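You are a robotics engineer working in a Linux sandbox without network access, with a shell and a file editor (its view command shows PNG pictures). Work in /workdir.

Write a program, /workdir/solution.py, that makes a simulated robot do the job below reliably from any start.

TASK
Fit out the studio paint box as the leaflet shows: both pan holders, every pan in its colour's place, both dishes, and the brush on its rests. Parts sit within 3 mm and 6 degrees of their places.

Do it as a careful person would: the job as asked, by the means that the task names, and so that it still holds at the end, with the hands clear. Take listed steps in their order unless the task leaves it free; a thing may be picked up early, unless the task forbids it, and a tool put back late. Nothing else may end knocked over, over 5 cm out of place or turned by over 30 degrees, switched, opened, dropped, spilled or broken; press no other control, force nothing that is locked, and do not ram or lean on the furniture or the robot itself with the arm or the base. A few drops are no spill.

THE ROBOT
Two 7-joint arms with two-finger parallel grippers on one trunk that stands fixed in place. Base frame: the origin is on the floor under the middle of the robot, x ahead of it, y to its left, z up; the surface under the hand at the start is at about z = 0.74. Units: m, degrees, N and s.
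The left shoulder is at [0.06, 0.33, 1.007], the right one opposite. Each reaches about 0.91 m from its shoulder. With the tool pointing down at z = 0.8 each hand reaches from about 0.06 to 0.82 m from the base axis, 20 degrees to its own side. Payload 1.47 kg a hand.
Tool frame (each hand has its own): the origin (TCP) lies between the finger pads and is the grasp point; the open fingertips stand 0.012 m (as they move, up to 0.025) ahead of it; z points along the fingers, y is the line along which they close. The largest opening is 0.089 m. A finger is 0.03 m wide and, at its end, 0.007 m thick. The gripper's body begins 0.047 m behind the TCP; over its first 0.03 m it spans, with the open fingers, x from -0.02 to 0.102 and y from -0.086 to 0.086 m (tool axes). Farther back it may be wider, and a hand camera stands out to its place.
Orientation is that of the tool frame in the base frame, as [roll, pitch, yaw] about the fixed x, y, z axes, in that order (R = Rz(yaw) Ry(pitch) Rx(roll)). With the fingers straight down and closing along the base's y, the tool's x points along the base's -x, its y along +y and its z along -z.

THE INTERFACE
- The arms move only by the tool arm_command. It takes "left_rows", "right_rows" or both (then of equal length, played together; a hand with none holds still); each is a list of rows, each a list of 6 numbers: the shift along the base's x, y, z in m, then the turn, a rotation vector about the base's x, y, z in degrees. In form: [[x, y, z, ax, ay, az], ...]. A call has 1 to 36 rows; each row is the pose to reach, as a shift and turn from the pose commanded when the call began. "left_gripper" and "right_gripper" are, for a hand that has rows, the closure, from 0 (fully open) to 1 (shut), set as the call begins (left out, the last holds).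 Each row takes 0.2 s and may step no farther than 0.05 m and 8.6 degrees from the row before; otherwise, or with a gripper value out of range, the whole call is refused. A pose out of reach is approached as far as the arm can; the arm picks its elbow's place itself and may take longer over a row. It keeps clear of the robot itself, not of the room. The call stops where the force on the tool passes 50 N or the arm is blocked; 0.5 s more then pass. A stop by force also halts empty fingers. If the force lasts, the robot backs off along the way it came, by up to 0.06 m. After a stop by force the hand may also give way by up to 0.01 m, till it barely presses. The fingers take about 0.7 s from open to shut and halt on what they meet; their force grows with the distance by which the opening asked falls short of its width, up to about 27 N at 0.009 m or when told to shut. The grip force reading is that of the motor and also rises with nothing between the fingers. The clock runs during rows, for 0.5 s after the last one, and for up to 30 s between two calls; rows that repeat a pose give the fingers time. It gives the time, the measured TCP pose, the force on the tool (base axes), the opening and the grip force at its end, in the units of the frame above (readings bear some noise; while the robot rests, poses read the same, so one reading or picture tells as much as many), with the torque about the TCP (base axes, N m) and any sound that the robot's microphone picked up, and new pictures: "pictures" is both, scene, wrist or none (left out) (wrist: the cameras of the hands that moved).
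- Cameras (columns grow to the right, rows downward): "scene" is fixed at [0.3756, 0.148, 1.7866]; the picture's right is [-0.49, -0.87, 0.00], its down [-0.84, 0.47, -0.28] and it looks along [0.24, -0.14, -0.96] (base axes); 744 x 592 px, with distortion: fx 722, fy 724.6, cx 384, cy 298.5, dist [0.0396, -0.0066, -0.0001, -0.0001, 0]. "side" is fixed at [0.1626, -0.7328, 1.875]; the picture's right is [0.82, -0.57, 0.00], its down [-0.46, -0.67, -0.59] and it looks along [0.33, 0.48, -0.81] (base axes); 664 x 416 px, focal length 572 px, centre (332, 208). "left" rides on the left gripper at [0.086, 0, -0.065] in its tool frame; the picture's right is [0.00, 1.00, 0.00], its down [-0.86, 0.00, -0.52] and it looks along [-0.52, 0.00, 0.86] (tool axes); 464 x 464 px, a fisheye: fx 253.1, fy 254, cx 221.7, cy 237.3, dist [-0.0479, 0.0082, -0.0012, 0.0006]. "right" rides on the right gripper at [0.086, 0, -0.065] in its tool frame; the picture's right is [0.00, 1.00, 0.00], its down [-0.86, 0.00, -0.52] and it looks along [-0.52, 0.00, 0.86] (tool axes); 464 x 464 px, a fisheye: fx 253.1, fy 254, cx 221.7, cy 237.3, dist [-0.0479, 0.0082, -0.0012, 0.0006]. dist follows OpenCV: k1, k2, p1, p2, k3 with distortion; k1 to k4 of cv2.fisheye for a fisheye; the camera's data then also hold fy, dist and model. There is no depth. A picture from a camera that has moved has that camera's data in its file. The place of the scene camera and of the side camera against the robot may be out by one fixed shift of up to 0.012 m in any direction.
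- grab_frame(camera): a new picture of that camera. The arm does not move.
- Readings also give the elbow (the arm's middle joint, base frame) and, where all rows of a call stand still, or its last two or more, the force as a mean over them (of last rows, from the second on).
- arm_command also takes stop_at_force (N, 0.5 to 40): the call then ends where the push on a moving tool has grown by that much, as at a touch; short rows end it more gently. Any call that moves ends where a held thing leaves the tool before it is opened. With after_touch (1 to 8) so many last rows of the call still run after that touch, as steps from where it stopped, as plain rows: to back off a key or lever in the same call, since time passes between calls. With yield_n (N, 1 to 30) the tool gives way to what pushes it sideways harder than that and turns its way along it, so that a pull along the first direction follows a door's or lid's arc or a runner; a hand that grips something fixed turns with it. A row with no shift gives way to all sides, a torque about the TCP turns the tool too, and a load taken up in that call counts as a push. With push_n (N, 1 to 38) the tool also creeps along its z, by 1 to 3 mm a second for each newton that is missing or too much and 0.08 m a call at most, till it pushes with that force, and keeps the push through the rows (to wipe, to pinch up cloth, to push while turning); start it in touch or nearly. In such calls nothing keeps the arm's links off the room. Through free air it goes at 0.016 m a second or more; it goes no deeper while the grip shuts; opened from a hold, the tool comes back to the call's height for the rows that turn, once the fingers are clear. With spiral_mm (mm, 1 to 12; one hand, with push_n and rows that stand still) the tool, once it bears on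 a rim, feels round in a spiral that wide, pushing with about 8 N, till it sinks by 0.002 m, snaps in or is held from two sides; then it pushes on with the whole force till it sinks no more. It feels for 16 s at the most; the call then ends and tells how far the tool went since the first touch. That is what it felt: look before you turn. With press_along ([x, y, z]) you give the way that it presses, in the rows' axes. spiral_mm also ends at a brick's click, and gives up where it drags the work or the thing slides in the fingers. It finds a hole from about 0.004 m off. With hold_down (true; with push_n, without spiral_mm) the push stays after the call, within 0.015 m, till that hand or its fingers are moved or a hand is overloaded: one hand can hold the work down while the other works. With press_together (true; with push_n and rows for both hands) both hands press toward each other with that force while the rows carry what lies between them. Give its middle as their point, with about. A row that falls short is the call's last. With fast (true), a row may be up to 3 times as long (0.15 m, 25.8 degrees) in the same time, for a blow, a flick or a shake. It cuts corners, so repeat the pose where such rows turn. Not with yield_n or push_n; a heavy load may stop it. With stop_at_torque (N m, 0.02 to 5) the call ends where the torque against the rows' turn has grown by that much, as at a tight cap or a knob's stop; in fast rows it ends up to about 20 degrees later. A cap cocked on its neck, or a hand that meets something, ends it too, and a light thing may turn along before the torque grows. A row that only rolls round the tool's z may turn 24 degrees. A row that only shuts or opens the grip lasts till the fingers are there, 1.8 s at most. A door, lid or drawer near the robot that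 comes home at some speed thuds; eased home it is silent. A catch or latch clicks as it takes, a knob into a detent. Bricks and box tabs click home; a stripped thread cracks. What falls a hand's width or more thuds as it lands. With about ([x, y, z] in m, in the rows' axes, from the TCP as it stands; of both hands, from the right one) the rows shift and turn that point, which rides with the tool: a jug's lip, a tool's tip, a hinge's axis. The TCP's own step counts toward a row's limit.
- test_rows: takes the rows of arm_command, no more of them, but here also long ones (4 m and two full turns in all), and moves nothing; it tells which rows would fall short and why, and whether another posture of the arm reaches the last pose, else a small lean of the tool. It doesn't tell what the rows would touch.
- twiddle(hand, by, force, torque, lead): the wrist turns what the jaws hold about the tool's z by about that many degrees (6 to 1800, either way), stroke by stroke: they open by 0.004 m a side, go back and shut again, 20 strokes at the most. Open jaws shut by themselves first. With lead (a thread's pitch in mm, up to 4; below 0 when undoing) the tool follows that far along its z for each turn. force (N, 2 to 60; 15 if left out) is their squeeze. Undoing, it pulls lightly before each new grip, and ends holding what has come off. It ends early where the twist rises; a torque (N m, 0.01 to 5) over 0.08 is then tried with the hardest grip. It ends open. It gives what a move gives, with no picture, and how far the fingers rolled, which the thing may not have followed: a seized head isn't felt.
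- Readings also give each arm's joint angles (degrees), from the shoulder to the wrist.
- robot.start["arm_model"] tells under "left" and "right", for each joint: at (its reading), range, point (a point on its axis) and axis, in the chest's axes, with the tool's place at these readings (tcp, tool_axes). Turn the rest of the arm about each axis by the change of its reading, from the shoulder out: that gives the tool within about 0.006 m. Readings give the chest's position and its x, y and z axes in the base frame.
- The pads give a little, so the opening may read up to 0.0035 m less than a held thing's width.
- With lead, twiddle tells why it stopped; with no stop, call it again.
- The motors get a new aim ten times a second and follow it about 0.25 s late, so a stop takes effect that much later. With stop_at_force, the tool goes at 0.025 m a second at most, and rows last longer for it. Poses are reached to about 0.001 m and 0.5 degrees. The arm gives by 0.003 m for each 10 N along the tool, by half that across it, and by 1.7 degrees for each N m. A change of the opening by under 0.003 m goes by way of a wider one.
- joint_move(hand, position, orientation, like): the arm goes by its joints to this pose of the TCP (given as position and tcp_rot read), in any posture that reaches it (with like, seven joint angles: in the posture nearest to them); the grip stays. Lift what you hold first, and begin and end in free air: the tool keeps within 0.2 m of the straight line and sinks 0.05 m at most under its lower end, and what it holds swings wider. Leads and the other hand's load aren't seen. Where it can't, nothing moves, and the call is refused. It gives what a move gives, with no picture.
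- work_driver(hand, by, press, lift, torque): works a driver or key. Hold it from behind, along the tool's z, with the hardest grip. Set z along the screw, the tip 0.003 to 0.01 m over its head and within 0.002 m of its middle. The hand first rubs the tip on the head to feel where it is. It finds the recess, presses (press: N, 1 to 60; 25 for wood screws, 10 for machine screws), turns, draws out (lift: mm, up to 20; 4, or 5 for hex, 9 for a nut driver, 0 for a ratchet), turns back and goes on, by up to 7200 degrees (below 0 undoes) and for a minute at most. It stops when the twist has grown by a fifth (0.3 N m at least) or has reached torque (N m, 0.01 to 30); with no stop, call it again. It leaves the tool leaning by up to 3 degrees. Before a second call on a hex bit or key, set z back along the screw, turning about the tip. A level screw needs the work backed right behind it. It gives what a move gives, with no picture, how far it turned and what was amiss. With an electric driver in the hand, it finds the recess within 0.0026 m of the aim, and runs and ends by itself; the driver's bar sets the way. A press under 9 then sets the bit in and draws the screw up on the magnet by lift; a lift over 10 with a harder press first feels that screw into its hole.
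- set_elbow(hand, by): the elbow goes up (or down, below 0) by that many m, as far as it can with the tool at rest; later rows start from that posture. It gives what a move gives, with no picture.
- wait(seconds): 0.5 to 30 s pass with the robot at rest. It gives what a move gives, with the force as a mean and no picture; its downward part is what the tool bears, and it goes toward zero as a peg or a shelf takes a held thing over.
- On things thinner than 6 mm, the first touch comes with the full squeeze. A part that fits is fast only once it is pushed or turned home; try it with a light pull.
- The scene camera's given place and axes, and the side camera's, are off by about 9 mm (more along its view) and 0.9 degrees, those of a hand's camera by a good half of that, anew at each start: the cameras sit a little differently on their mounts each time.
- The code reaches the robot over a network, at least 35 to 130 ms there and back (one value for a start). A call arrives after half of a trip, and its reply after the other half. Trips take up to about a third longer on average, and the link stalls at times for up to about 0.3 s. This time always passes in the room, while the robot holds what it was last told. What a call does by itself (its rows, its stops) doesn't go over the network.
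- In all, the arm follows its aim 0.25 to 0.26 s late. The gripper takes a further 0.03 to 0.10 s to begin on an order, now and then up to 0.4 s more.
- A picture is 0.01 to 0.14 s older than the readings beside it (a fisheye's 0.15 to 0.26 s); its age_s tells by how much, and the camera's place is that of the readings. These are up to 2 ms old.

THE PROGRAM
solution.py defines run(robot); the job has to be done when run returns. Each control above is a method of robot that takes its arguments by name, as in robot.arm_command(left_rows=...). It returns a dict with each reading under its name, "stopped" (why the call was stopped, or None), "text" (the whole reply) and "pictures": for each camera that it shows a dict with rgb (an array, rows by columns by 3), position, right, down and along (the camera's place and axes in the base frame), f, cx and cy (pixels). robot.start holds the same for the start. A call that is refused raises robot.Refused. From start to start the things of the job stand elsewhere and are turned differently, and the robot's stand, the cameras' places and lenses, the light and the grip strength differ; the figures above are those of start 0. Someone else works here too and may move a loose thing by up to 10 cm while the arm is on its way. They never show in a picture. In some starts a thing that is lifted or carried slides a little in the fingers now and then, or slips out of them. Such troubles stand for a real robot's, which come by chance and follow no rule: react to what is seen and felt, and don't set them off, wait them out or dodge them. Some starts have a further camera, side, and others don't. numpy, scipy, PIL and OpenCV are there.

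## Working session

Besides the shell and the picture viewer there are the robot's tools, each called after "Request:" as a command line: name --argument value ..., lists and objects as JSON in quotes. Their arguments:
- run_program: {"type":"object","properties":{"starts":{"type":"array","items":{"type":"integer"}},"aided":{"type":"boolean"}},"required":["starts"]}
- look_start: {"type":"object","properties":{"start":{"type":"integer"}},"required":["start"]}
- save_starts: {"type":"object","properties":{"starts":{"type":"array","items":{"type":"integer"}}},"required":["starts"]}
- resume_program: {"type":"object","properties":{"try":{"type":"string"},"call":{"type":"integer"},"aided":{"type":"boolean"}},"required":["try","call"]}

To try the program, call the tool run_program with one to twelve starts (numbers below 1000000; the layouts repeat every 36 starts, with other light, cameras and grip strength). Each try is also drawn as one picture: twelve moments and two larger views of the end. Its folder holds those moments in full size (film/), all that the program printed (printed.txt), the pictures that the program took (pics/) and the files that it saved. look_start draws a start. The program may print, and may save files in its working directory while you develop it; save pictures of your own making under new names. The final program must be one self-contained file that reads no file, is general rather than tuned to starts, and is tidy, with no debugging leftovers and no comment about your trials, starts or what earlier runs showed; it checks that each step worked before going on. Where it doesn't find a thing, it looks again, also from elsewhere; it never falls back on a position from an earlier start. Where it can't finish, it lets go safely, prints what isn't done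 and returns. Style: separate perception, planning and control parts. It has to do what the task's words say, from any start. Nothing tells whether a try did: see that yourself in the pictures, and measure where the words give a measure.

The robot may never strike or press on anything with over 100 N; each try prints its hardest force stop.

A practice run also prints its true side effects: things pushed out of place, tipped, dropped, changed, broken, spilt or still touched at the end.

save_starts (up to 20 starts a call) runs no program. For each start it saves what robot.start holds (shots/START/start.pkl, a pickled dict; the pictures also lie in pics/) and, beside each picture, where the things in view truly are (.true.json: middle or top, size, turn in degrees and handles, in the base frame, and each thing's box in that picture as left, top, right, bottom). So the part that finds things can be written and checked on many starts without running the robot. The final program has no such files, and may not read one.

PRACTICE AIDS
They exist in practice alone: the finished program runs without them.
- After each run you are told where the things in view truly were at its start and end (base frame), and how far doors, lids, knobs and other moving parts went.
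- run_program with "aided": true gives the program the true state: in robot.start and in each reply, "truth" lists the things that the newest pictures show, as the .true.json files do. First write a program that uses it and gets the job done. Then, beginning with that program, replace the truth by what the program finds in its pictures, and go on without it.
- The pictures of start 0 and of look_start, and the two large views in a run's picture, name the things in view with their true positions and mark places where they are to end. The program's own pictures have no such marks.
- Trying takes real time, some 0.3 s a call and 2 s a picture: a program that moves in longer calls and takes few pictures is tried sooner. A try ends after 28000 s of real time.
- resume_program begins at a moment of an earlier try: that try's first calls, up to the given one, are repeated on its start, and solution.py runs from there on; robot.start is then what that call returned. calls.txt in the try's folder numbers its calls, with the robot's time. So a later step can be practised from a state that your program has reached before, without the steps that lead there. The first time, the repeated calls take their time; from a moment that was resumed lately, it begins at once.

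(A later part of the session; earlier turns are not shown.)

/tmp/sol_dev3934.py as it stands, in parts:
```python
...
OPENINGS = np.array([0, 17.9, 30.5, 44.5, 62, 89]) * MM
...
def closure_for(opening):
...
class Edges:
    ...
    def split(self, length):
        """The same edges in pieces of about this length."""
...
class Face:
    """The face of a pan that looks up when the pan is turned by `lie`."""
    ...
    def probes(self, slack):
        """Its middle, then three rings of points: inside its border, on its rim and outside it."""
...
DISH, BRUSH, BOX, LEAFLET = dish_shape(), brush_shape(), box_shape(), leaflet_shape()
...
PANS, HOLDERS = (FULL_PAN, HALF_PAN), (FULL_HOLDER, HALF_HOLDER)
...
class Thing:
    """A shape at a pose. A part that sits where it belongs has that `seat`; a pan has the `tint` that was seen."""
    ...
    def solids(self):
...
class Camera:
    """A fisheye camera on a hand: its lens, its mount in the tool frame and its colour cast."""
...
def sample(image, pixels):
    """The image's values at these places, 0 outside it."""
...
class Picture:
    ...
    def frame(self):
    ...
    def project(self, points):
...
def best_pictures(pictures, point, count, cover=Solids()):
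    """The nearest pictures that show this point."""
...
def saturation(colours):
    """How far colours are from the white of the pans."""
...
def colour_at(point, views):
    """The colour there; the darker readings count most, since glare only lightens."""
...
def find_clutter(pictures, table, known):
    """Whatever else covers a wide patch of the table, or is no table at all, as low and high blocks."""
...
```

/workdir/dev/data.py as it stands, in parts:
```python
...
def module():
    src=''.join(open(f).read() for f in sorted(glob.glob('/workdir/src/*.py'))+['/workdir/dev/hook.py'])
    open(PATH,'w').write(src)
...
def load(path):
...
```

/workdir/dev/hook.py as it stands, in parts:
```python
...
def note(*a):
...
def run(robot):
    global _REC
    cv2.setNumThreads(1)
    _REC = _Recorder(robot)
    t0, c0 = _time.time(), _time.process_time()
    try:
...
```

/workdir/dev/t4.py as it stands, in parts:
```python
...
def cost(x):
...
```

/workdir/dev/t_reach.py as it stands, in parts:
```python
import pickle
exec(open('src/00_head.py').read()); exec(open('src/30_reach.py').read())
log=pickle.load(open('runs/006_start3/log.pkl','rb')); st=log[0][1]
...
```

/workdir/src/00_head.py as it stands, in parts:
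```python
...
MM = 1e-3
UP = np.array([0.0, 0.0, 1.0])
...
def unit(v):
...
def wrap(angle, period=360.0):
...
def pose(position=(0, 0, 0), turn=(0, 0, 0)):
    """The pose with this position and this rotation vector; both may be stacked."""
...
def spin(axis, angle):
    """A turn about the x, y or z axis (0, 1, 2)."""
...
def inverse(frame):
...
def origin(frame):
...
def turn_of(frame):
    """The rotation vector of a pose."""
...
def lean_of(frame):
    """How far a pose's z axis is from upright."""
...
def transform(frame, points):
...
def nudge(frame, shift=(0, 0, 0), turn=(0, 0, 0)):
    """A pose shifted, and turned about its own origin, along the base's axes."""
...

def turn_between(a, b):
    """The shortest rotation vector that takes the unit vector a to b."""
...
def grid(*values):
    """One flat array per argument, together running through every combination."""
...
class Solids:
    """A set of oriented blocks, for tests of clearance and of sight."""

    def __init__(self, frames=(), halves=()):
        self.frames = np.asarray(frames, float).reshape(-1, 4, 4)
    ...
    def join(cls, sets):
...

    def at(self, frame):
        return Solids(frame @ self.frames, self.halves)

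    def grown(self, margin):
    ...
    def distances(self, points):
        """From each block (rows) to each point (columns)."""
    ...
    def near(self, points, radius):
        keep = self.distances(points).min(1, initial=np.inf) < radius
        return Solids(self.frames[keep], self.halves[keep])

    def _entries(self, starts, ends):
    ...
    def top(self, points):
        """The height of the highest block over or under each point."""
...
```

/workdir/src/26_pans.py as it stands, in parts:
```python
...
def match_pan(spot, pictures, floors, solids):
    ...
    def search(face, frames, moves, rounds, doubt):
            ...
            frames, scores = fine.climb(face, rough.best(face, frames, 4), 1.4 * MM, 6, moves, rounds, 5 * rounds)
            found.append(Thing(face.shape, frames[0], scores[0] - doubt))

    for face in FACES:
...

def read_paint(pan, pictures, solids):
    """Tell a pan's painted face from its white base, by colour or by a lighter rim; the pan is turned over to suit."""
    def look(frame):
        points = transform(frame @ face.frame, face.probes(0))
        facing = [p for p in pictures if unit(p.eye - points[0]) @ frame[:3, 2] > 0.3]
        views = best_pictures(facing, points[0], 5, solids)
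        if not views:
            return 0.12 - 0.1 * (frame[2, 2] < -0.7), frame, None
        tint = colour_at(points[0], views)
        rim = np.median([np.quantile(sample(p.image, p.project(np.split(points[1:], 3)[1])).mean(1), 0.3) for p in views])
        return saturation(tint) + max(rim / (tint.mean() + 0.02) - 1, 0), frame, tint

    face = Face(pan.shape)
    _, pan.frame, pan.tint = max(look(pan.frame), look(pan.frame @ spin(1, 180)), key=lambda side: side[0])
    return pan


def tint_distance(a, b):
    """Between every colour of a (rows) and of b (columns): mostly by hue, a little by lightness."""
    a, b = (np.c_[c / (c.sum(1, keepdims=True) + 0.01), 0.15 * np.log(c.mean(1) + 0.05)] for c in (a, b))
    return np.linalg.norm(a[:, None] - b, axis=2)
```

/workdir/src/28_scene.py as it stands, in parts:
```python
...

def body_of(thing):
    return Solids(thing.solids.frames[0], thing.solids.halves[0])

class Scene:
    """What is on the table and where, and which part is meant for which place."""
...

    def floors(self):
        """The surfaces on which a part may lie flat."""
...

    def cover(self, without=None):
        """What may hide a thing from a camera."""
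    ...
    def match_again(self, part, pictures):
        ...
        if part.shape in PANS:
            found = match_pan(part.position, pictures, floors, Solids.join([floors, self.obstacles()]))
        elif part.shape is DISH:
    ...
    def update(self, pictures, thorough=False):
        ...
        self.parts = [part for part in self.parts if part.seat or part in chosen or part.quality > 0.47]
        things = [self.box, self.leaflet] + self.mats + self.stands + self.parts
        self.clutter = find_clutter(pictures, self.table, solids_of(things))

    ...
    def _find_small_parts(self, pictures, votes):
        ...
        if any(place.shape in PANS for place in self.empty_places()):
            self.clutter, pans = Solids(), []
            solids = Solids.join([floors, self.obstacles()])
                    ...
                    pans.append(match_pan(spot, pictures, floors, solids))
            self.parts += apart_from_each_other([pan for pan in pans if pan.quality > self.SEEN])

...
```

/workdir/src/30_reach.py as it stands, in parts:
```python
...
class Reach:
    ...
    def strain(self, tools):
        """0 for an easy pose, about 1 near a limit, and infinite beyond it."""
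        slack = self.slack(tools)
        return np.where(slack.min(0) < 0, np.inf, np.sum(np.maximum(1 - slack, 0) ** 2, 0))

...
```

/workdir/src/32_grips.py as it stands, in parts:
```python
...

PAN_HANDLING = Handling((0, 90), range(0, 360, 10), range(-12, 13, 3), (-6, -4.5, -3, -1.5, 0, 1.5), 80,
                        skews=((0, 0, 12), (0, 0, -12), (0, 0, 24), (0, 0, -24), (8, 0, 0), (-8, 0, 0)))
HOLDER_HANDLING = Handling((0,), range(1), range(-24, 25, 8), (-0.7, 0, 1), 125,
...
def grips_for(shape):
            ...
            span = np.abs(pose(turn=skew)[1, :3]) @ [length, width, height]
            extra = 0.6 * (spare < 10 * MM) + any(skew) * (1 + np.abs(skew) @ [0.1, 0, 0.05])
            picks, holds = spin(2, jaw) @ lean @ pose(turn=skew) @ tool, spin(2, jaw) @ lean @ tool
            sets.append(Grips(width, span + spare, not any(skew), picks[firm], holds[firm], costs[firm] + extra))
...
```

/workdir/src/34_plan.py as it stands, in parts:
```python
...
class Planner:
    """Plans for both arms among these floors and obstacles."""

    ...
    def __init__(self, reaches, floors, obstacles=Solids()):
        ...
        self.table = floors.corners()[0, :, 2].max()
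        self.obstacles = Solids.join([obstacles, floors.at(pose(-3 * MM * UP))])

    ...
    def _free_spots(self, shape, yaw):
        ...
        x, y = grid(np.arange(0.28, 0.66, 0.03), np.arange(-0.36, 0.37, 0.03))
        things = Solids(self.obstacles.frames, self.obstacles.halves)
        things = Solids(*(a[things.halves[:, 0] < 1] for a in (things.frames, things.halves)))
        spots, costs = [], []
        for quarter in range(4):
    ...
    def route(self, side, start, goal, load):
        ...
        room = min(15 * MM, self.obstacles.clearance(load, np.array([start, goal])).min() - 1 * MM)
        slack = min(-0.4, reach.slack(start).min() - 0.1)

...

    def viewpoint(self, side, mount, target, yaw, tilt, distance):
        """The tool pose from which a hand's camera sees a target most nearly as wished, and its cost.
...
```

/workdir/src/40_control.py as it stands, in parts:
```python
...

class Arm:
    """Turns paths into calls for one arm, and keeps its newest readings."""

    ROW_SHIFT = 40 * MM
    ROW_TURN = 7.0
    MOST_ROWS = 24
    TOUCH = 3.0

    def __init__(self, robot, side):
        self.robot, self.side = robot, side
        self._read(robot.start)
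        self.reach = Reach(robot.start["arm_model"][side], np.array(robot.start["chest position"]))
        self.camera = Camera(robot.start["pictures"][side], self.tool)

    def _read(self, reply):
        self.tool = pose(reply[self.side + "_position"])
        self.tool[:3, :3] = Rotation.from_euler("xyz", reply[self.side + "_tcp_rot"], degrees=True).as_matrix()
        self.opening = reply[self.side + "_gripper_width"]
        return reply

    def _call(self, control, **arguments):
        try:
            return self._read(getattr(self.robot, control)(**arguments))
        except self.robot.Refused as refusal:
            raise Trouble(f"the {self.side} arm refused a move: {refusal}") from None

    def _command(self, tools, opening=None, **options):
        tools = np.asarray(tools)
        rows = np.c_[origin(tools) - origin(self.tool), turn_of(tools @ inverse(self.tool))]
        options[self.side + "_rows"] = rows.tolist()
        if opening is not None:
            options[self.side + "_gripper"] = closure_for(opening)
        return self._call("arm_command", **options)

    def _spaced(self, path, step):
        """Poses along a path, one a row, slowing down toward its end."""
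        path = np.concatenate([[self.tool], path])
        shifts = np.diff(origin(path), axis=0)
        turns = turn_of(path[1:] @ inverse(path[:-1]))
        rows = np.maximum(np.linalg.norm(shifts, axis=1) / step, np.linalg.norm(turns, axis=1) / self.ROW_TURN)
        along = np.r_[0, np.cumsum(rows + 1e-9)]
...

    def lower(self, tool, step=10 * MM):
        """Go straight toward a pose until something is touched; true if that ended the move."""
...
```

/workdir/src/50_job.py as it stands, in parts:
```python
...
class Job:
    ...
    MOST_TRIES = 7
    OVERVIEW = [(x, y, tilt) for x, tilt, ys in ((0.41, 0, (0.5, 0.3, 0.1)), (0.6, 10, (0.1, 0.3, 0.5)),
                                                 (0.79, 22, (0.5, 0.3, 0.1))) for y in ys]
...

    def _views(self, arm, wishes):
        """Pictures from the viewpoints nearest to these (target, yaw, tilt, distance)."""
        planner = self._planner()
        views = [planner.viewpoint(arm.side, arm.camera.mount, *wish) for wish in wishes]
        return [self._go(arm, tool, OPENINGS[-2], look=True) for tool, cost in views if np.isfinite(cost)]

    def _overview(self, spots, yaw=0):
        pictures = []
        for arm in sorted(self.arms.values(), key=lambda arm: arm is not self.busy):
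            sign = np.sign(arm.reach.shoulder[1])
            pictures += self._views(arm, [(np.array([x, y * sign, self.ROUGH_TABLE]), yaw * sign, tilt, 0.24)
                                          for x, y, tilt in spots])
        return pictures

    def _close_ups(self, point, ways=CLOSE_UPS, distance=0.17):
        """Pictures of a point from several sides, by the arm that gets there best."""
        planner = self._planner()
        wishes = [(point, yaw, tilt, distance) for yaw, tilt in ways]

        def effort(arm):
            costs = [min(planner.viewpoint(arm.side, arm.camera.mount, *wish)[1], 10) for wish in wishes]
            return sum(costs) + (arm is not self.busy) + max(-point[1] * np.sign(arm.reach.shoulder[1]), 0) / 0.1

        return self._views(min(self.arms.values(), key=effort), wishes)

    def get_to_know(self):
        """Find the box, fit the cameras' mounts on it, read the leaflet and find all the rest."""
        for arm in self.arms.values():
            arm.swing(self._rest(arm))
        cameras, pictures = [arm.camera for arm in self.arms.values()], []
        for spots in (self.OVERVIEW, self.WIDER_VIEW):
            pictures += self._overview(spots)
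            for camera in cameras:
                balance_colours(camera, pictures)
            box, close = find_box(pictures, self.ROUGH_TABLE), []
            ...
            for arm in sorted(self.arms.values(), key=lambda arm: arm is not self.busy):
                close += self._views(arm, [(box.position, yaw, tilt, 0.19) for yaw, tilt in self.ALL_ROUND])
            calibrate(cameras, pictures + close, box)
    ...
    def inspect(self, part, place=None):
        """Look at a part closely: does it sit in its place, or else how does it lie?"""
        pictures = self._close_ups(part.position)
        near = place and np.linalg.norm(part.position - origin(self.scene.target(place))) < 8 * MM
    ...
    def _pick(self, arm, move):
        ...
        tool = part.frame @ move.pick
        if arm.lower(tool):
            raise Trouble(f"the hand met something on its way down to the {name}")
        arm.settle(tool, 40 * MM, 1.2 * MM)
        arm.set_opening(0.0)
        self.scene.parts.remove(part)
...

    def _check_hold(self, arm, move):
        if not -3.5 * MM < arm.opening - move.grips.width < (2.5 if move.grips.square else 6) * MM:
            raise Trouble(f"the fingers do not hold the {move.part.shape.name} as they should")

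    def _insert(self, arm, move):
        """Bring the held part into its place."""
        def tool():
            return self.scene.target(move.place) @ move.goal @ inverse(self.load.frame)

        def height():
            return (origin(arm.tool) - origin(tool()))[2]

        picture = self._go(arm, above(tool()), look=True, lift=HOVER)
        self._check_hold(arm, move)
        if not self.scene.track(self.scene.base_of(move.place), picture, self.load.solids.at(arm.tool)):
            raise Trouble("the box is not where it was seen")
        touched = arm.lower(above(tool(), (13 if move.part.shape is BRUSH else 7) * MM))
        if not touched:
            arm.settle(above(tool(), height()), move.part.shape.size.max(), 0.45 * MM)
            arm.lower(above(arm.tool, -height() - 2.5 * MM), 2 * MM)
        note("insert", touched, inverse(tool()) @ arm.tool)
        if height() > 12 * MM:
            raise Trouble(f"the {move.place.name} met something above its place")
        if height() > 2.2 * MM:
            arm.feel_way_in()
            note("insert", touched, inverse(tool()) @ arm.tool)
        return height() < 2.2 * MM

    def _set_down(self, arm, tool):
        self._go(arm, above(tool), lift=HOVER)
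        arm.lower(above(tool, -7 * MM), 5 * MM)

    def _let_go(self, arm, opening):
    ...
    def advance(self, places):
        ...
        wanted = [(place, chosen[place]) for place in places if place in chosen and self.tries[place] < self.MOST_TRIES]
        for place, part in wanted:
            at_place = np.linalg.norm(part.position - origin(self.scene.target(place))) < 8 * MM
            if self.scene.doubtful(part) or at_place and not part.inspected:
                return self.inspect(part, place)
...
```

View /workdir/v/a.png

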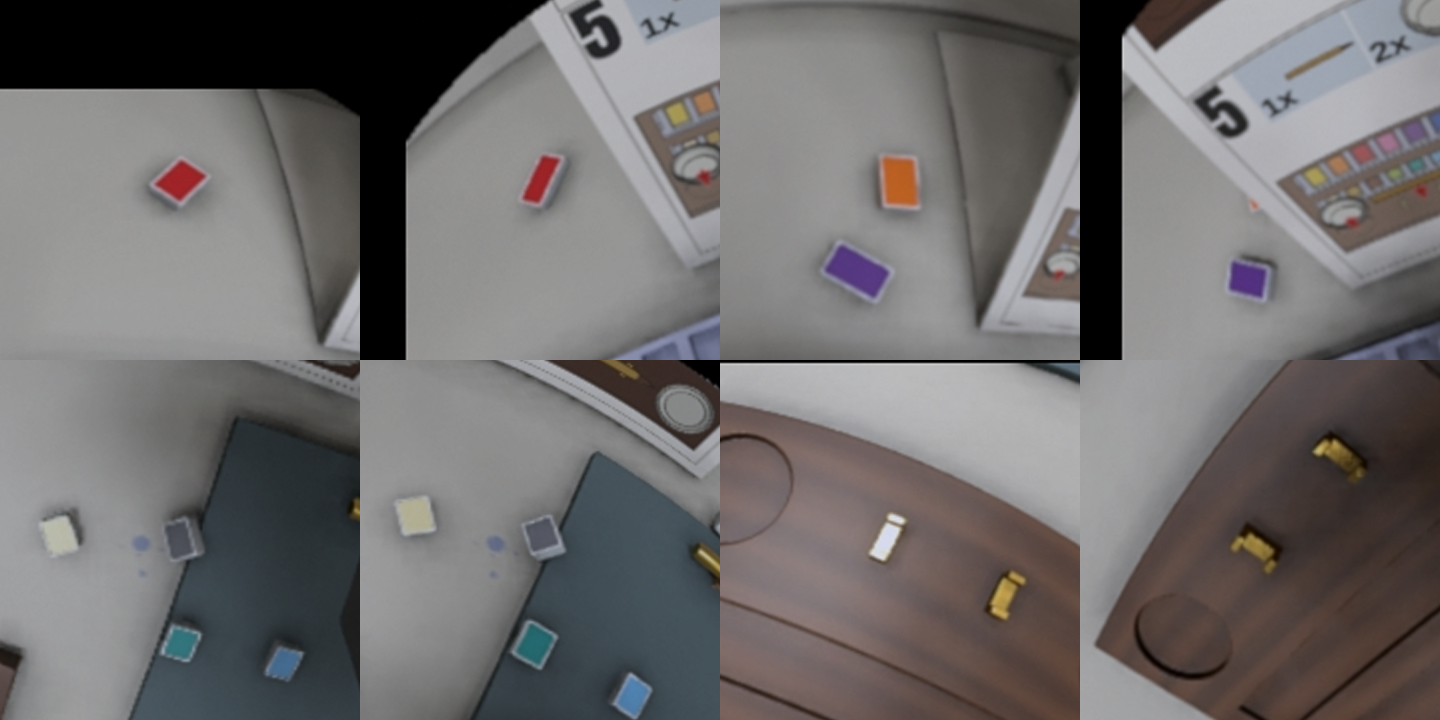

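```bash
cd /workdir; cat > dev/ed.py <<'E'
def sub(p,a,b):
    p='/workdir/src/'+p; s=open(p).read(); assert s.count(a)==1,(p,a,s.count(a)); open(p,'w').write(s.replace(a,b))
def between(p,a,b,new):
    p='/workdir/src/'+p; s=open(p).read(); assert s.count(a)==1,(p,a,s.count(a)); i=s.index(a); j=s.index(b,i+1) if b else len(s); open(p,'w').write(s[:i]+new+s[j:])
E
cd dev; python - <<'E'
from ed import *
sub('00_head.py','''    def at(self, frame):
        return Solids(frame @ self.frames, self.halves)
''','''    def __getitem__(self, index):
        return Solids(self.frames[index], self.halves[index])

    def at(self, frame):
        return Solids(frame @ self.frames, self.halves)
''')
sub('00_head.py','''        keep = self.distances(points).min(1, initial=np.inf) < radius
        return Solids(self.frames[keep], self.halves[keep])
''','''        return self[self.distances(points).min(1, initial=np.inf) < radius]
''')
# pans
sub('26_pans.py','''            found.append(Thing(face.shape, frames[0], scores[0] - doubt))
''','''            sunk = max(-solids.clearance(face.shape.solids, frames[0]) - 2.5 * MM, 0)
            found.append(Thing(face.shape, frames[0], scores[0] - doubt - 0.15 * sunk / MM))
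''')
between('26_pans.py','def read_paint','def tint_distance','''def read_paint(pan, pictures, solids):
    """Tell a pan's painted face from its white base, by colour or by a lighter rim; the pan is turned over to suit."""
    def look(frame):
        normal, points = frame[:3, 2], transform(frame @ face.frame, face.probes(0))
        spot, rim = points[0] + 3 * MM * (UP - normal * normal[2]), np.split(points[1:], 3)[1]
        views = best_pictures([p for p in pictures if unit(p.eye - spot) @ normal > 0.3], spot, 5, solids)
        if not views:
            return 0.11, frame, None
        tint = colour_at(spot, views)
        lighter = np.median([np.quantile(sample(p.image, p.project(rim)).mean(1), 0.3) for p in views])
        return saturation(tint) + max(lighter / (tint.mean() + 0.02) - 1, 0), frame, tint

    face = Face(pan.shape)
    sides = look(pan.frame), look(pan.frame @ spin(1, 180))
    note("paint", pan, sides[0][0], sides[1][0]) if len(pictures) < 6 else None
    _, pan.frame, pan.tint = max(sides, key=lambda side: side[0])
    return pan


''')
# scene
between('28_scene.py','def body_of','class Scene','')
between('28_scene.py','    def floors(self)','    def cover(','''    def _bearers(self):
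        return [self.box] + self.mats + [part for part in self.parts if part.seat and part.shape in HOLDERS]

    def _things(self):
        return [self.box, self.leaflet] + self.mats + self.stands + self.parts

    def floors(self):
        """The surfaces on which a part may lie flat."""
        return Solids.join([ground(self.table)] + [thing.solids[0] for thing in self._bearers()])

    def obstacles(self, without=None):
        """Everything that stands on those surfaces."""
        bearers = self._bearers()
        return Solids.join([self.clutter] + [thing.solids[1:] if thing in bearers else thing.solids
                                             for thing in self._things() if thing is not without])

    def _surroundings(self):
        """What a loose pan may rest against, other than its like."""
        things = [thing for thing in self._things() if thing.seat or thing.shape not in PANS]
        return Solids.join([ground(self.table), solids_of(things)])

''')
sub('28_scene.py','match_pan(part.position, pictures, floors, Solids.join([floors, self.obstacles()]))','match_pan(part.position, pictures, floors, self._surroundings())')
sub('28_scene.py','''        things = [self.box, self.leaflet] + self.mats + self.stands + self.parts
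        self.clutter = find_clutter(pictures, self.table, solids_of(things))''','''        self.clutter = find_clutter(pictures, self.table, solids_of(self._things()))''')
between('28_scene.py','            self.clutter, pans = Solids(), []','            self.parts += apart_from_each_other([pan','''            solids, pans = self._surroundings(), []
            taken = [part for part in self.parts if part.seat or part.shape is DISH]
            for spot in agreed_spots(patches, (25, 560), 9 * MM, votes):
                if solids_of(taken + [pan for pan in pans if pan.quality > 0.5]).top(spot)[0] < self.table:
                    pans.append(match_pan(spot, pictures, floors, solids))
''')
# reach
sub('30_reach.py','''        """0 for an easy pose, about 1 near a limit, and infinite beyond it."""''','''        """0 for an easy pose, about 1 near a limit, and infinite where the margin to one is used up."""''')
sub('30_reach.py','np.where(slack.min(0) < 0, np.inf, np.sum(np.maximum(1 - slack, 0) ** 2, 0))','np.where(slack.min(0) < -0.4, np.inf, np.sum(np.maximum(1 - slack, 0) ** 2 + 8 * np.maximum(-slack, 0), 0))')
# grips
sub('32_grips.py','''PAN_HANDLING = Handling((0, 90), range(0, 360, 10), range(-12, 13, 3), (-6, -4.5, -3, -1.5, 0, 1.5), 80,
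                        skews=((0, 0, 12), (0, 0, -12), (0, 0, 24), (0, 0, -24), (8, 0, 0), (-8, 0, 0)))''','''PAN_HANDLING = Handling((0, 90), range(0, 360, 6), range(-12, 13, 3), (-6, -4.5, -3, -1.5, 0, 1.5), 80,
                        skews=tuple(skew for a in (12, -12, 24, -24, 36, -36) for skew in ((0, 0, a), (a * 0.7, 0, 0))))''')
sub('32_grips.py','extra = 0.6 * (spare < 10 * MM) + any(skew) * (1 + np.abs(skew) @ [0.1, 0, 0.05])','extra = 0.6 * (spare < 10 * MM) + any(skew) * (1 + np.abs(skew) @ [0.12, 0, 0.07])')
sub('32_grips.py','spin(2, jaw) @ lean @ pose(turn=skew) @ tool,','spin(2, jaw) @ pose(turn=skew) @ lean @ tool,')
# planner
sub('34_plan.py','''        things = Solids(self.obstacles.frames, self.obstacles.halves)
        things = Solids(*(a[things.halves[:, 0] < 1] for a in (things.frames, things.halves)))
''','''        things = self.obstacles[1:]
''')
sub('34_plan.py','Solids.join([obstacles, floors.at(pose(-3 * MM * UP))])','Solids.join([floors.at(pose(-3 * MM * UP)), obstacles])')
sub('34_plan.py','"""Plans for both arms among these floors and obstacles."""','"""Plans for both arms among these obstacles and floors; the first floor is the table."""')
sub('34_plan.py','slack = min(-0.4, reach.slack(start).min() - 0.1)','slack = min(-0.3, reach.slack(np.array([start, goal])).min() - 0.1)')
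between('34_plan.py','    def viewpoint',None,'''    def viewpoint(self, side, mount, target, azimuth, slant, distance):
        """The tool pose from which a hand's camera sees a target most nearly as wished, and its cost.

        The camera is to be at this distance, `slant` degrees from straight above toward `azimuth`.
        """
        reach = self.reaches[side]
        eye = target + (spin(2, azimuth) @ spin(1, slant))[:3, 2] * distance
        turn, tilt, back = grid(np.arange(-180, 180, 15), np.arange(-24, 37, 5), [0, 0.03, 0.06, 0.1])
        eyes = eye + back[:, None] * unit((reach.shoulder - eye) * [1, 1, 0])
        tools = tool_pose(eyes, 180 + azimuth + turn, tilt) @ pose(-origin(mount))
        sight = (tools @ mount)[:, :3, :3] @ [0, -0.26, 0.966]
        aside = np.linalg.norm(turn_between(sight, unit(target - eyes)), axis=1)
        costs = reach.strain(tools) + (aside / 16) ** 2 + np.abs(turn) / 100 + (back / 0.045) ** 2
        best = np.argsort(np.where(aside < 28, costs, np.inf))[:150]
        clear = (self.obstacles.clearance(padded_hand(OPENINGS[-2]), tools[best]) > 15 * MM) & (aside[best] < 28)
        n = best[clear.argmax()]
        return tools[n], costs[n] if clear.any() else np.inf


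''')
# control
between('40_control.py','class Arm:','    def _spaced','''class Arm:
    """Turns paths into calls for one arm, and keeps its newest readings.

    Rows count from the commanded pose, `aim`, round which the readings scatter by most of a mm;
    so it is kept as a running mean of them.
    """

    ROW_SHIFT = 45 * MM
    ROW_TURN = 7.7
    MOST_ROWS = 30
    TOUCH = 3.0

    def __init__(self, robot, side):
        self.robot, self.side = robot, side
        self._read(robot.start)
        self.reach = Reach(robot.start["arm_model"][side], np.array(robot.start["chest position"]))
        self.camera = Camera(robot.start["pictures"][side], self.tool)

    def _read(self, reply, aim=None):
        self.tool = pose(reply[self.side + "_position"])
        self.tool[:3, :3] = Rotation.from_euler("xyz", reply[self.side + "_tcp_rot"], degrees=True).as_matrix()
        self.opening = reply[self.side + "_gripper_width"]
        if aim is None or reply["stopped"] or np.linalg.norm(origin(self.tool) - origin(aim)) > 2.5 * MM:
            self.aim, self.readings = self.tool, 1
        else:
            self.readings = min(self.readings + 1, 7)
            self.aim = nudge(aim, *(step / self.readings for step in step_between(aim, self.tool)))
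        return reply

    def _call(self, control, aim=None, **arguments):
        try:
            return self._read(getattr(self.robot, control)(**arguments), aim)
        except self.robot.Refused as refusal:
            raise Trouble(f"the {self.side} arm refused a move: {refusal}") from None

    def _command(self, tools, opening=None, **options):
        options[self.side + "_rows"] = np.hstack(step_between(self.aim, np.asarray(tools))).tolist()
        if opening is not None:
            options[self.side + "_gripper"] = closure_for(opening)
        return self._call("arm_command", tools[-1], **options)

''')
sub('40_control.py','''        path = np.concatenate([[self.tool], path])
        shifts = np.diff(origin(path), axis=0)
        turns = turn_of(path[1:] @ inverse(path[:-1]))
''','''        path = np.concatenate([[self.aim], path])
        shifts, turns = step_between(path[:-1], path[1:])
''')
between('40_control.py','    def lower',None,'''    def lower(self, *path, step=8 * MM):
        """Go along straight lines through these poses until something is touched; true if that ended the move."""
        return bool(self._command(self._spaced(path, step), stop_at_force=self.TOUCH)["stopped"])

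    def set_opening(self, opening):
        self._command([self.aim], opening)


''')
sub('00_head.py','''def turn_between(a, b):''','''def step_between(a, b):
    """The shift and the turn that nudge the pose a to b."""
    return origin(b) - origin(a), turn_of(b @ inverse(a))


def turn_between(a, b):''')
# job
between('50_job.py','    OVERVIEW = ','    def __init__','''    OVERVIEW = [(x, y, slant) for x, slant, ys in ((0.41, 16, (0.5, 0.3, 0.1)), (0.6, 6, (0.1, 0.3, 0.5)),
                                                   (0.79, -6, (0.5, 0.3, 0.1))) for y in ys]
    WIDER_VIEW = [(x, y, slant) for x, slant, ys in ((0.33, 16, (0.6, 0.2, 0.0)), (0.51, 11, (0.0, 0.2, 0.4, 0.6)),
                                                     (0.7, 0, (0.6, 0.4, 0.2, 0.0)), (0.86, -10, (0.2, 0.4))) for y in ys]
    ALL_ROUND = ((0, 31), (70, 11), (105, -4), (0, -9), (-70, 11), (-105, -4))
    PECKS = ((0, 0), (0, 0), (0.8, 0), (-0.8, 0), (0, 0.7), (0, -0.7), (1.6, 0), (-1.6, 0),
             (1, 1), (-1, -1), (1, -1), (-1, 1), (2.6, 0), (-2.6, 0), (3.7, 0), (-3.7, 0))

''')
between('50_job.py','    def _views','    def get_to_know','''    def _views(self, arm, wishes):
        """Pictures from the viewpoints nearest to these (target, azimuth, slant, distance)."""
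        planner = self._planner()
        views = [planner.viewpoint(arm.side, arm.camera.mount, *wish) for wish in wishes]
        return [self._go(arm, tool, OPENINGS[-2], look=True) for tool, cost in views if np.isfinite(cost)]

    def _overview(self, spots, turn=0):
        pictures = []
        for arm in sorted(self.arms.values(), key=lambda arm: arm is not self.busy):
            sign = np.sign(arm.reach.shoulder[1])
            targets = [(np.array([x, y * sign, self.ROUGH_TABLE]), slant) for x, y, slant in spots]
            pictures += self._views(arm, [(target, arm.reach.bearing(target) + turn * sign, slant, 0.24)
                                          for target, slant in targets])
        return pictures

    def _close_ups(self, part):
        """Pictures of a part from three sides, by the arm that gets there best; a pan on edge is seen front and back."""
        planner, point = self._planner(), part.position

        def wishes(arm):
            bearing, slant, turns = arm.reach.bearing(point), 26, np.array([-110, 0, 110])
            if abs(lean_of(part.frame) - 90) < 35:
                front = wrap(np.degrees(np.arctan2(part.frame[1, 2], part.frame[0, 2])) - bearing, 180)
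                slant, turns = 40, front - np.copysign([0, 90, 180], front)
            return [(point, bearing + turn, slant, 0.16) for turn in turns]

        def effort(arm):
            costs = [min(planner.viewpoint(arm.side, arm.camera.mount, *wish)[1], 10) for wish in wishes(arm)]
            return sum(costs) + 1.5 * (arm is not self.busy) + max(-point[1] * np.sign(arm.reach.shoulder[1]), 0) / 0.1

        arm = min(self.arms.values(), key=effort)
        return self._views(arm, wishes(arm))

''')
sub('50_job.py','''                close += self._views(arm, [(box.position, yaw, tilt, 0.19) for yaw, tilt in self.ALL_ROUND])''','''                bearing = arm.reach.bearing(box.position)
                close += self._views(arm, [(box.position, bearing + turn, slant, 0.19) for turn, slant in self.ALL_ROUND])''')
sub('50_job.py','self._close_ups(part.position)','self._close_ups(part)')
sub('50_job.py','''        if arm.lower(tool):
            raise Trouble(f"the hand met something on its way down to the {name}")
        arm.settle(tool, 40 * MM, 1.2 * MM)
''','''        if arm.lower(tool) and (origin(arm.tool) - origin(tool))[2] > 1.5 * MM:
            raise Trouble(f"the hand met something on its way down to the {name}")
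''')
between('50_job.py','    def _check_hold','    def _set_down','''    def _check_hold(self, arm, move):
        grips = move.grips
        least, most = (grips.width, grips.width + 2.5 * MM) if grips.square else (min(move.part.shape.size[:2]), grips.opening)
        if not least - 3.5 * MM < arm.opening < most:
            raise Trouble(f"the fingers do not hold the {move.part.shape.name} as they should")

    def _insert(self, arm, move):
        """Bring the held part into its place; where it lands on the rim, try again a little aside. True once it is home."""
        place = move.place

        def home():
            return self.scene.target(place) @ move.goal @ inverse(self.load.frame)

        picture = self._go(arm, above(home()), look=True, lift=HOVER)
        self._check_hold(arm, move)
        if not self.scene.track(self.scene.base_of(place), picture, self.load.solids.at(arm.tool)):
            raise Trouble("the box is not where it was seen")
        clear = (14 if place.shape is BRUSH else 7) * MM
        for along, across in self.PECKS:
            tool = above(home(), 0) @ pose([along * MM, across * MM, 0])
            start = above(tool, max(clear, (origin(arm.tool) - origin(tool))[2] + 2 * MM if arm.touched else 0))
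            if not arm.lower(start):
                arm.lower(above(tool, -2 * MM), step=2 * MM)
            height = (origin(arm.tool) - origin(tool))[2]
            note("insert", along, across, inverse(home()) @ arm.tool)
            if height < 1.8 * MM:
                return True
            if height > clear + 5 * MM:
                raise Trouble(f"the {place.name} met something above its place")
        return False

''')
sub('50_job.py','''            tool = above(home(), 0) @ pose([along * MM, across * MM, 0])
            start = above(tool, max(clear, (origin(arm.tool) - origin(tool))[2] + 2 * MM if arm.touched else 0))
            if not arm.lower(start):
''','''            tool = nudge(home(), home()[:3, :2] @ [along, across] * [MM, MM, 0])
            if not arm.lower(above(tool, max(clear, height + 2.5 * MM))):
''')
sub('50_job.py','''        clear = (14 if place.shape is BRUSH else 7) * MM
''','''        clear, height = (10 if place.shape is BRUSH else 7) * MM, 0.0
''')
sub('50_job.py','arm.lower(above(tool, -7 * MM), 5 * MM)','arm.lower(above(tool, 4 * MM)) or arm.lower(above(tool, -7 * MM), step=3 * MM)')
sub('50_job.py','''        for place, part in wanted:
            self.tries[place] += 1
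            if self._clear''','''        for part in self.scene.loose():
            if part not in chosen.values() and not part.inspected and len(wanted) < len(places):
                return self.inspect(part)
        for place, part in wanted:
            self.tries[place] += 1
            if self._clear''')
s=open('/workdir/dev/hook.py').read()
s=s.replace("    cv2.setNumThreads(1)\n","    cv2.setNumThreads(1)\n    Job.MOST_SETBACKS = 5\n")
open('/workdir/dev/hook.py','w').write(s)
E
cd ..; dev/build.sh; (python dev/t16.py 4 9  > v/o1.txt 2>&1 &) ; python dev/t16.py 21 0 > v/o2.txt 2>&1; sleep 5; cat v/o1.txt v/o2.txt | cut -c1-190
```

```text
## 4 missing [] extra [] 16s
   half pan holder left <half pan holder 790.1,212.3,762.4 y90 l0 q0.72> -> aside[400.0 90.0 744.1|0.0 0.0 1.8] w27/42 lean8 cost2.26 tip[-0. -0.  0.] 0.2s
   full pan 3 left <full pan 922.8,227.8,743.9 y50 l0 q0.80> -> aside[400.0 90.0 748.8|15.0 0.2 1.8] w19/44 lean42 cost8.19 tip[-3. -0.  6.] 1.4s
   full pan 6 right <full pan 776.7,-41.4,743.9 y132 l0 q0.78> -> aside[400.0 90.0 748.8|0.4 -23.3 -176.7] w19/33 lean18 cost0.79 tip[-3. -0.  0.] 0.7s
   half pan 2 right <half pan 743.3,-184.6,746.9 y90 l90 q0.86> -> aside[400.0 90.0 748.5|-0.5 30.0 1.8] w19/36 lean32 cost5.17 tip[ 6. -0.  3.] 7.1s
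   half pan 5 right <half pan 790.8,-235.1,752.9 y34 l0 q0.68> -> aside[400.0 90.0 745.1|0.0 0.0 1.8] w19/33 lean12 cost0.48 tip[-3. -0.  0.] 0.8s
## 9 missing [] extra [] 18s
   full pan 2 left <full pan 768.0,230.1,750.3 y90 l29 q0.63> -> aside[340.0 30.0 748.7|14.9 -1.7 -13.2] w19/33 lean9 cost0.92 tip[-9.  -0.  -1.5] 0.2s
   full pan 3 left <full pan 836.9,224.9,743.7 y122 l0 q0.88> -> aside[340.0 30.0 747.2|-1.7 -14.9 -13.2] w30/44 lean36 cost2.07 tip[ 6.  -0.   1.5] 0.6s
   full pan 4 left <full pan 521.1,128.0,751.6 y90 l35 q0.53> -> aside[340.0 30.0 748.7|-14.9 1.7 -13.2] w19/33 lean6 cost0.62 tip[ 6.  -0.  -1.5] 0.3s
   half pan 5 right <half pan 725.2,-440.9,748.2 y-13 l90 q0.79> -> aside[310.0 0.0 749.0|29.9 -3.5 -13.0] w16/30 lean30 cost2.47 tip[ 0.   0.  -1.5] 2.2s
   half pan 7 right <half pan 765.1,-389.1,743.7 y8 l0 q0.51> -> aside[340.0 30.0 744.9|0.0 0.0 -13.3] w19/33 lean6 cost0.43 tip[-12.   -0.   -1.5] 0.6s
## 21 missing [] extra [] 20s
   full pan 2 left <full pan 859.6,245.6,743.9 y87 l0 q0.65> -> aside[400.0 0.0 748.8|11.8 -11.8 -89.5] w19/39 lean36 cost6.59 tip[3.  0.  4.5] 2.0s
   full pan 5 left <full pan 811.8,270.1,743.9 y147 l0 q0.67> -> aside[400.0 0.0 747.4|11.8 -11.8 89.4] w30/44 lean24 cost1.35 tip[-3.   0.   1.5] 0.7s
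   full pan 6 left <full pan 704.7,138.5,750.6 y165 l27 q0.57> -> aside[400.0 0.0 747.4|11.8 -11.8 89.4] w30/44 lean18 cost0.57 tip[-0.  0.  0.] 0.2s
   full pan 7 left <full pan 640.8,391.8,748.4 y92 l90 q0.82> -> aside[400.0 0.0 749.2|23.5 23.5 -87.8] w30/44 lean30 cost2.56 tip[-0.   0.  -1.5] 2.5s
   half pan 1 right <half pan 587.4,-405.1,743.9 y97 l0 q0.82> -> aside[400.0 0.0 745.1|-0.0 -0.0 -90.1] w19/36 lean0 cost2.85 tip[ 9.   0.  -1.5] 3.4s
   half pan 8 right <half pan 844.3,-259.6,743.9 y12 l0 q0.96> -> aside[400.0 0.0 747.0|-11.8 11.8 89.4] w19/36 lean30 cost4.04 tip[-6.  -0.   1.5] 0.9s
   dish 2 right <dish 710.7,-386.4,756.4 y11 l19 q0.68> -> aside[400.0 0.0 751.1|0.0 0.0 14.9] w54/68 lean9 cost0.29 tip[-0. -0. -1.] 0.4s
## 0 missing [] extra [] 15s
   half pan holder left <half pan holder 790.0,212.4,762.2 y90 l0 q0.69> -> aside[400.0 0.0 744.0|-0.0 -0.0 -92.6] w27/42 lean8 cost2.25 tip[-0. -0.  0.] 0.2s
   full pan 1 left <full pan 866.0,235.9,743.8 y120 l0 q0.84> -> aside[400.0 0.0 747.3|11.4 -12.0 86.8] w30/47 lean42 cost4.57 tip[-9.  0. -0.] 1.2s
   half pan 2 right <half pan 768.9,-91.5,743.8 y90 l0 q0.71> -> aside[400.0 0.0 747.3|12.0 11.4 86.8] w16/30 lean12 cost0.42 tip[0. 0. 0.] 0.8s
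   half pan 5 left <half pan 557.5,-216.9,748.3 y-63 l90 q0.75> -> aside[400.0 0.0 749.1|23.1 -24.2 -90.3] w16/30 lean36 cost5.04 tip[-0.   0.   1.5] 9.9s
   half pan 8 right <half pan 573.4,-441.1,748.3 y-14 l90 q0.76> -> aside[400.0 0.0 750.9|23.9 22.8 85.2] w16/30 lean24 cost2.93 tip[-6.   0.   1.5] 2.8s
```

```bash
cd /workdir && wc -l src/*.py && ls runs && cat dev/build.sh dev/hook.py
```

```text
  203 src/00_head.py
   38 src/10_hand.py
  251 src/12_shapes.py
   89 src/20_camera.py
  197 src/22_fit.py
  202 src/24_find.py
  109 src/26_pans.py
  214 src/28_scene.py
   87 src/30_reach.py
   81 src/32_grips.py
  168 src/34_plan.py
   86 src/40_control.py
  287 src/50_job.py
 2012 total
003_start19
004_start0
005_start1
006_start3
007_start14
007_start21
007_start8
008_start0
008_start11
008_start16
008_start19
008_start22
008_start26
008_start29
008_start3
008_start4
008_start6
008_start7
008_start9
009_start3
010_start3
#!/bin/sh
cd /workdir; cat src/*.py dev/hook.py > solution.py; python -c "import solution"


# ---- dev hook (not part of the final program) ----
import pickle as _pickle, time as _time, traceback as _tb, os as _os

_LOG = []
_REC = None


def _fmt(v):
    if isinstance(v, Thing):
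        p = v.position / MM
        return "<%s %.1f,%.1f,%.1f y%.0f l%.0f q%.2f%s>" % (v.shape.name, *p, yaw_of(v.frame), lean_of(v.frame), v.quality, " S" if v.seat else "")
    if isinstance(v, Transfer):
        t = v.part.frame @ v.pick
        return "%s %s -> %s w%.0f/%.0f lean%.0f cost%.2f tip%s" % (v.side, _fmt(v.part), v.place.name if v.place else "aside" + _fmt(v.goal), v.grips.width / MM, v.grips.opening / MM, 180 - lean_of(t), v.cost, np.round(origin(inverse(v.hold)) / MM - [0, 0, tip_reach(v.grips.width) / MM], 1))
    if isinstance(v, Scene):
        ch = {id(p): k.name for k, p in v.choice().items()}
        return "\n   ".join([""] + ["%s %s" % (ch.get(id(p), "-"), _fmt(p)) for p in v.loose() + v.stands + v.mats + [v.box, v.leaflet]] + ["missing " + str([p.name for p in v.empty_places() if p.name not in ch.values()]) + " clutter %d" % len(v.clutter)])
    if isinstance(v, np.ndarray) and v.shape == (4, 4):
        return "[%.1f %.1f %.1f|%.1f %.1f %.1f]" % (*(origin(v) / MM), *turn_of(v))
    if isinstance(v, (float, np.floating)):
        return "%.2f" % v
    return str(v)


def note(*a):
    if a[0] in ("track", "box"):
        d = nudge(pose(), origin(a[2]) - a[1].position, turn_of(a[2] @ inverse(a[1].frame)))
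        a = (a[0], a[1].shape.name, d, a[3])
    line = "%d %s" % (len(_REC.log) - 1 if _REC else 0, " ".join(_fmt(v) for v in a))
    _LOG.append(line)
    if _REC and _REC.live:
        with open("log.txt", "a") as f:
            f.write(line + "\n")


_print = print


def print(*a):
    note("PRINT", *a)
    if not _REC or len([l for l in _LOG if "PRINT" in l]) < 7 or not str(a[0]).startswith("Setback"):
        _print(*[str(v)[:300] for v in a])


class _Recorder:
    def __init__(self, robot, live=True):
        self._robot, self.Refused, self.start, self.log, self.live = robot, robot.Refused, robot.start, [], live
        self._add("start", {}, robot.start)

    def _add(self, name, kw, reply):
        self.log.append(name)
        if not self.live:
            return
        reply = dict(reply)
        if reply.get("pictures"):
            reply["pictures"] = {k: dict(v, rgb=cv2.imencode(".png", v["rgb"])[1]) for k, v in reply["pictures"].items()}
        with open("rec.pkl", "ab") as f:
            _pickle.dump((name, kw, reply), f)

    def __getattr__(self, name):
        def call(**kw):
            try:
                reply = getattr(self._robot, name)(**kw)
            except self.Refused as e:
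                self._add(name, kw, {"refused": str(e)})
                raise
            self._add(name, kw, reply)
            return reply
        return call


_plain_run = run


def run(robot):
    global _REC
    cv2.setNumThreads(1)
    Job.MOST_SETBACKS = 5
    _REC = _Recorder(robot)
    t0, c0 = _time.time(), _time.process_time()
    try:
        _plain_run(_REC)
    except Exception:
        _print(_tb.format_exc()[-900:])
        note(_tb.format_exc())
    _print("calls %d real %.0fs cpu %.0fs" % (len(_REC.log), _time.time() - t0, _time.process_time() - c0))
```

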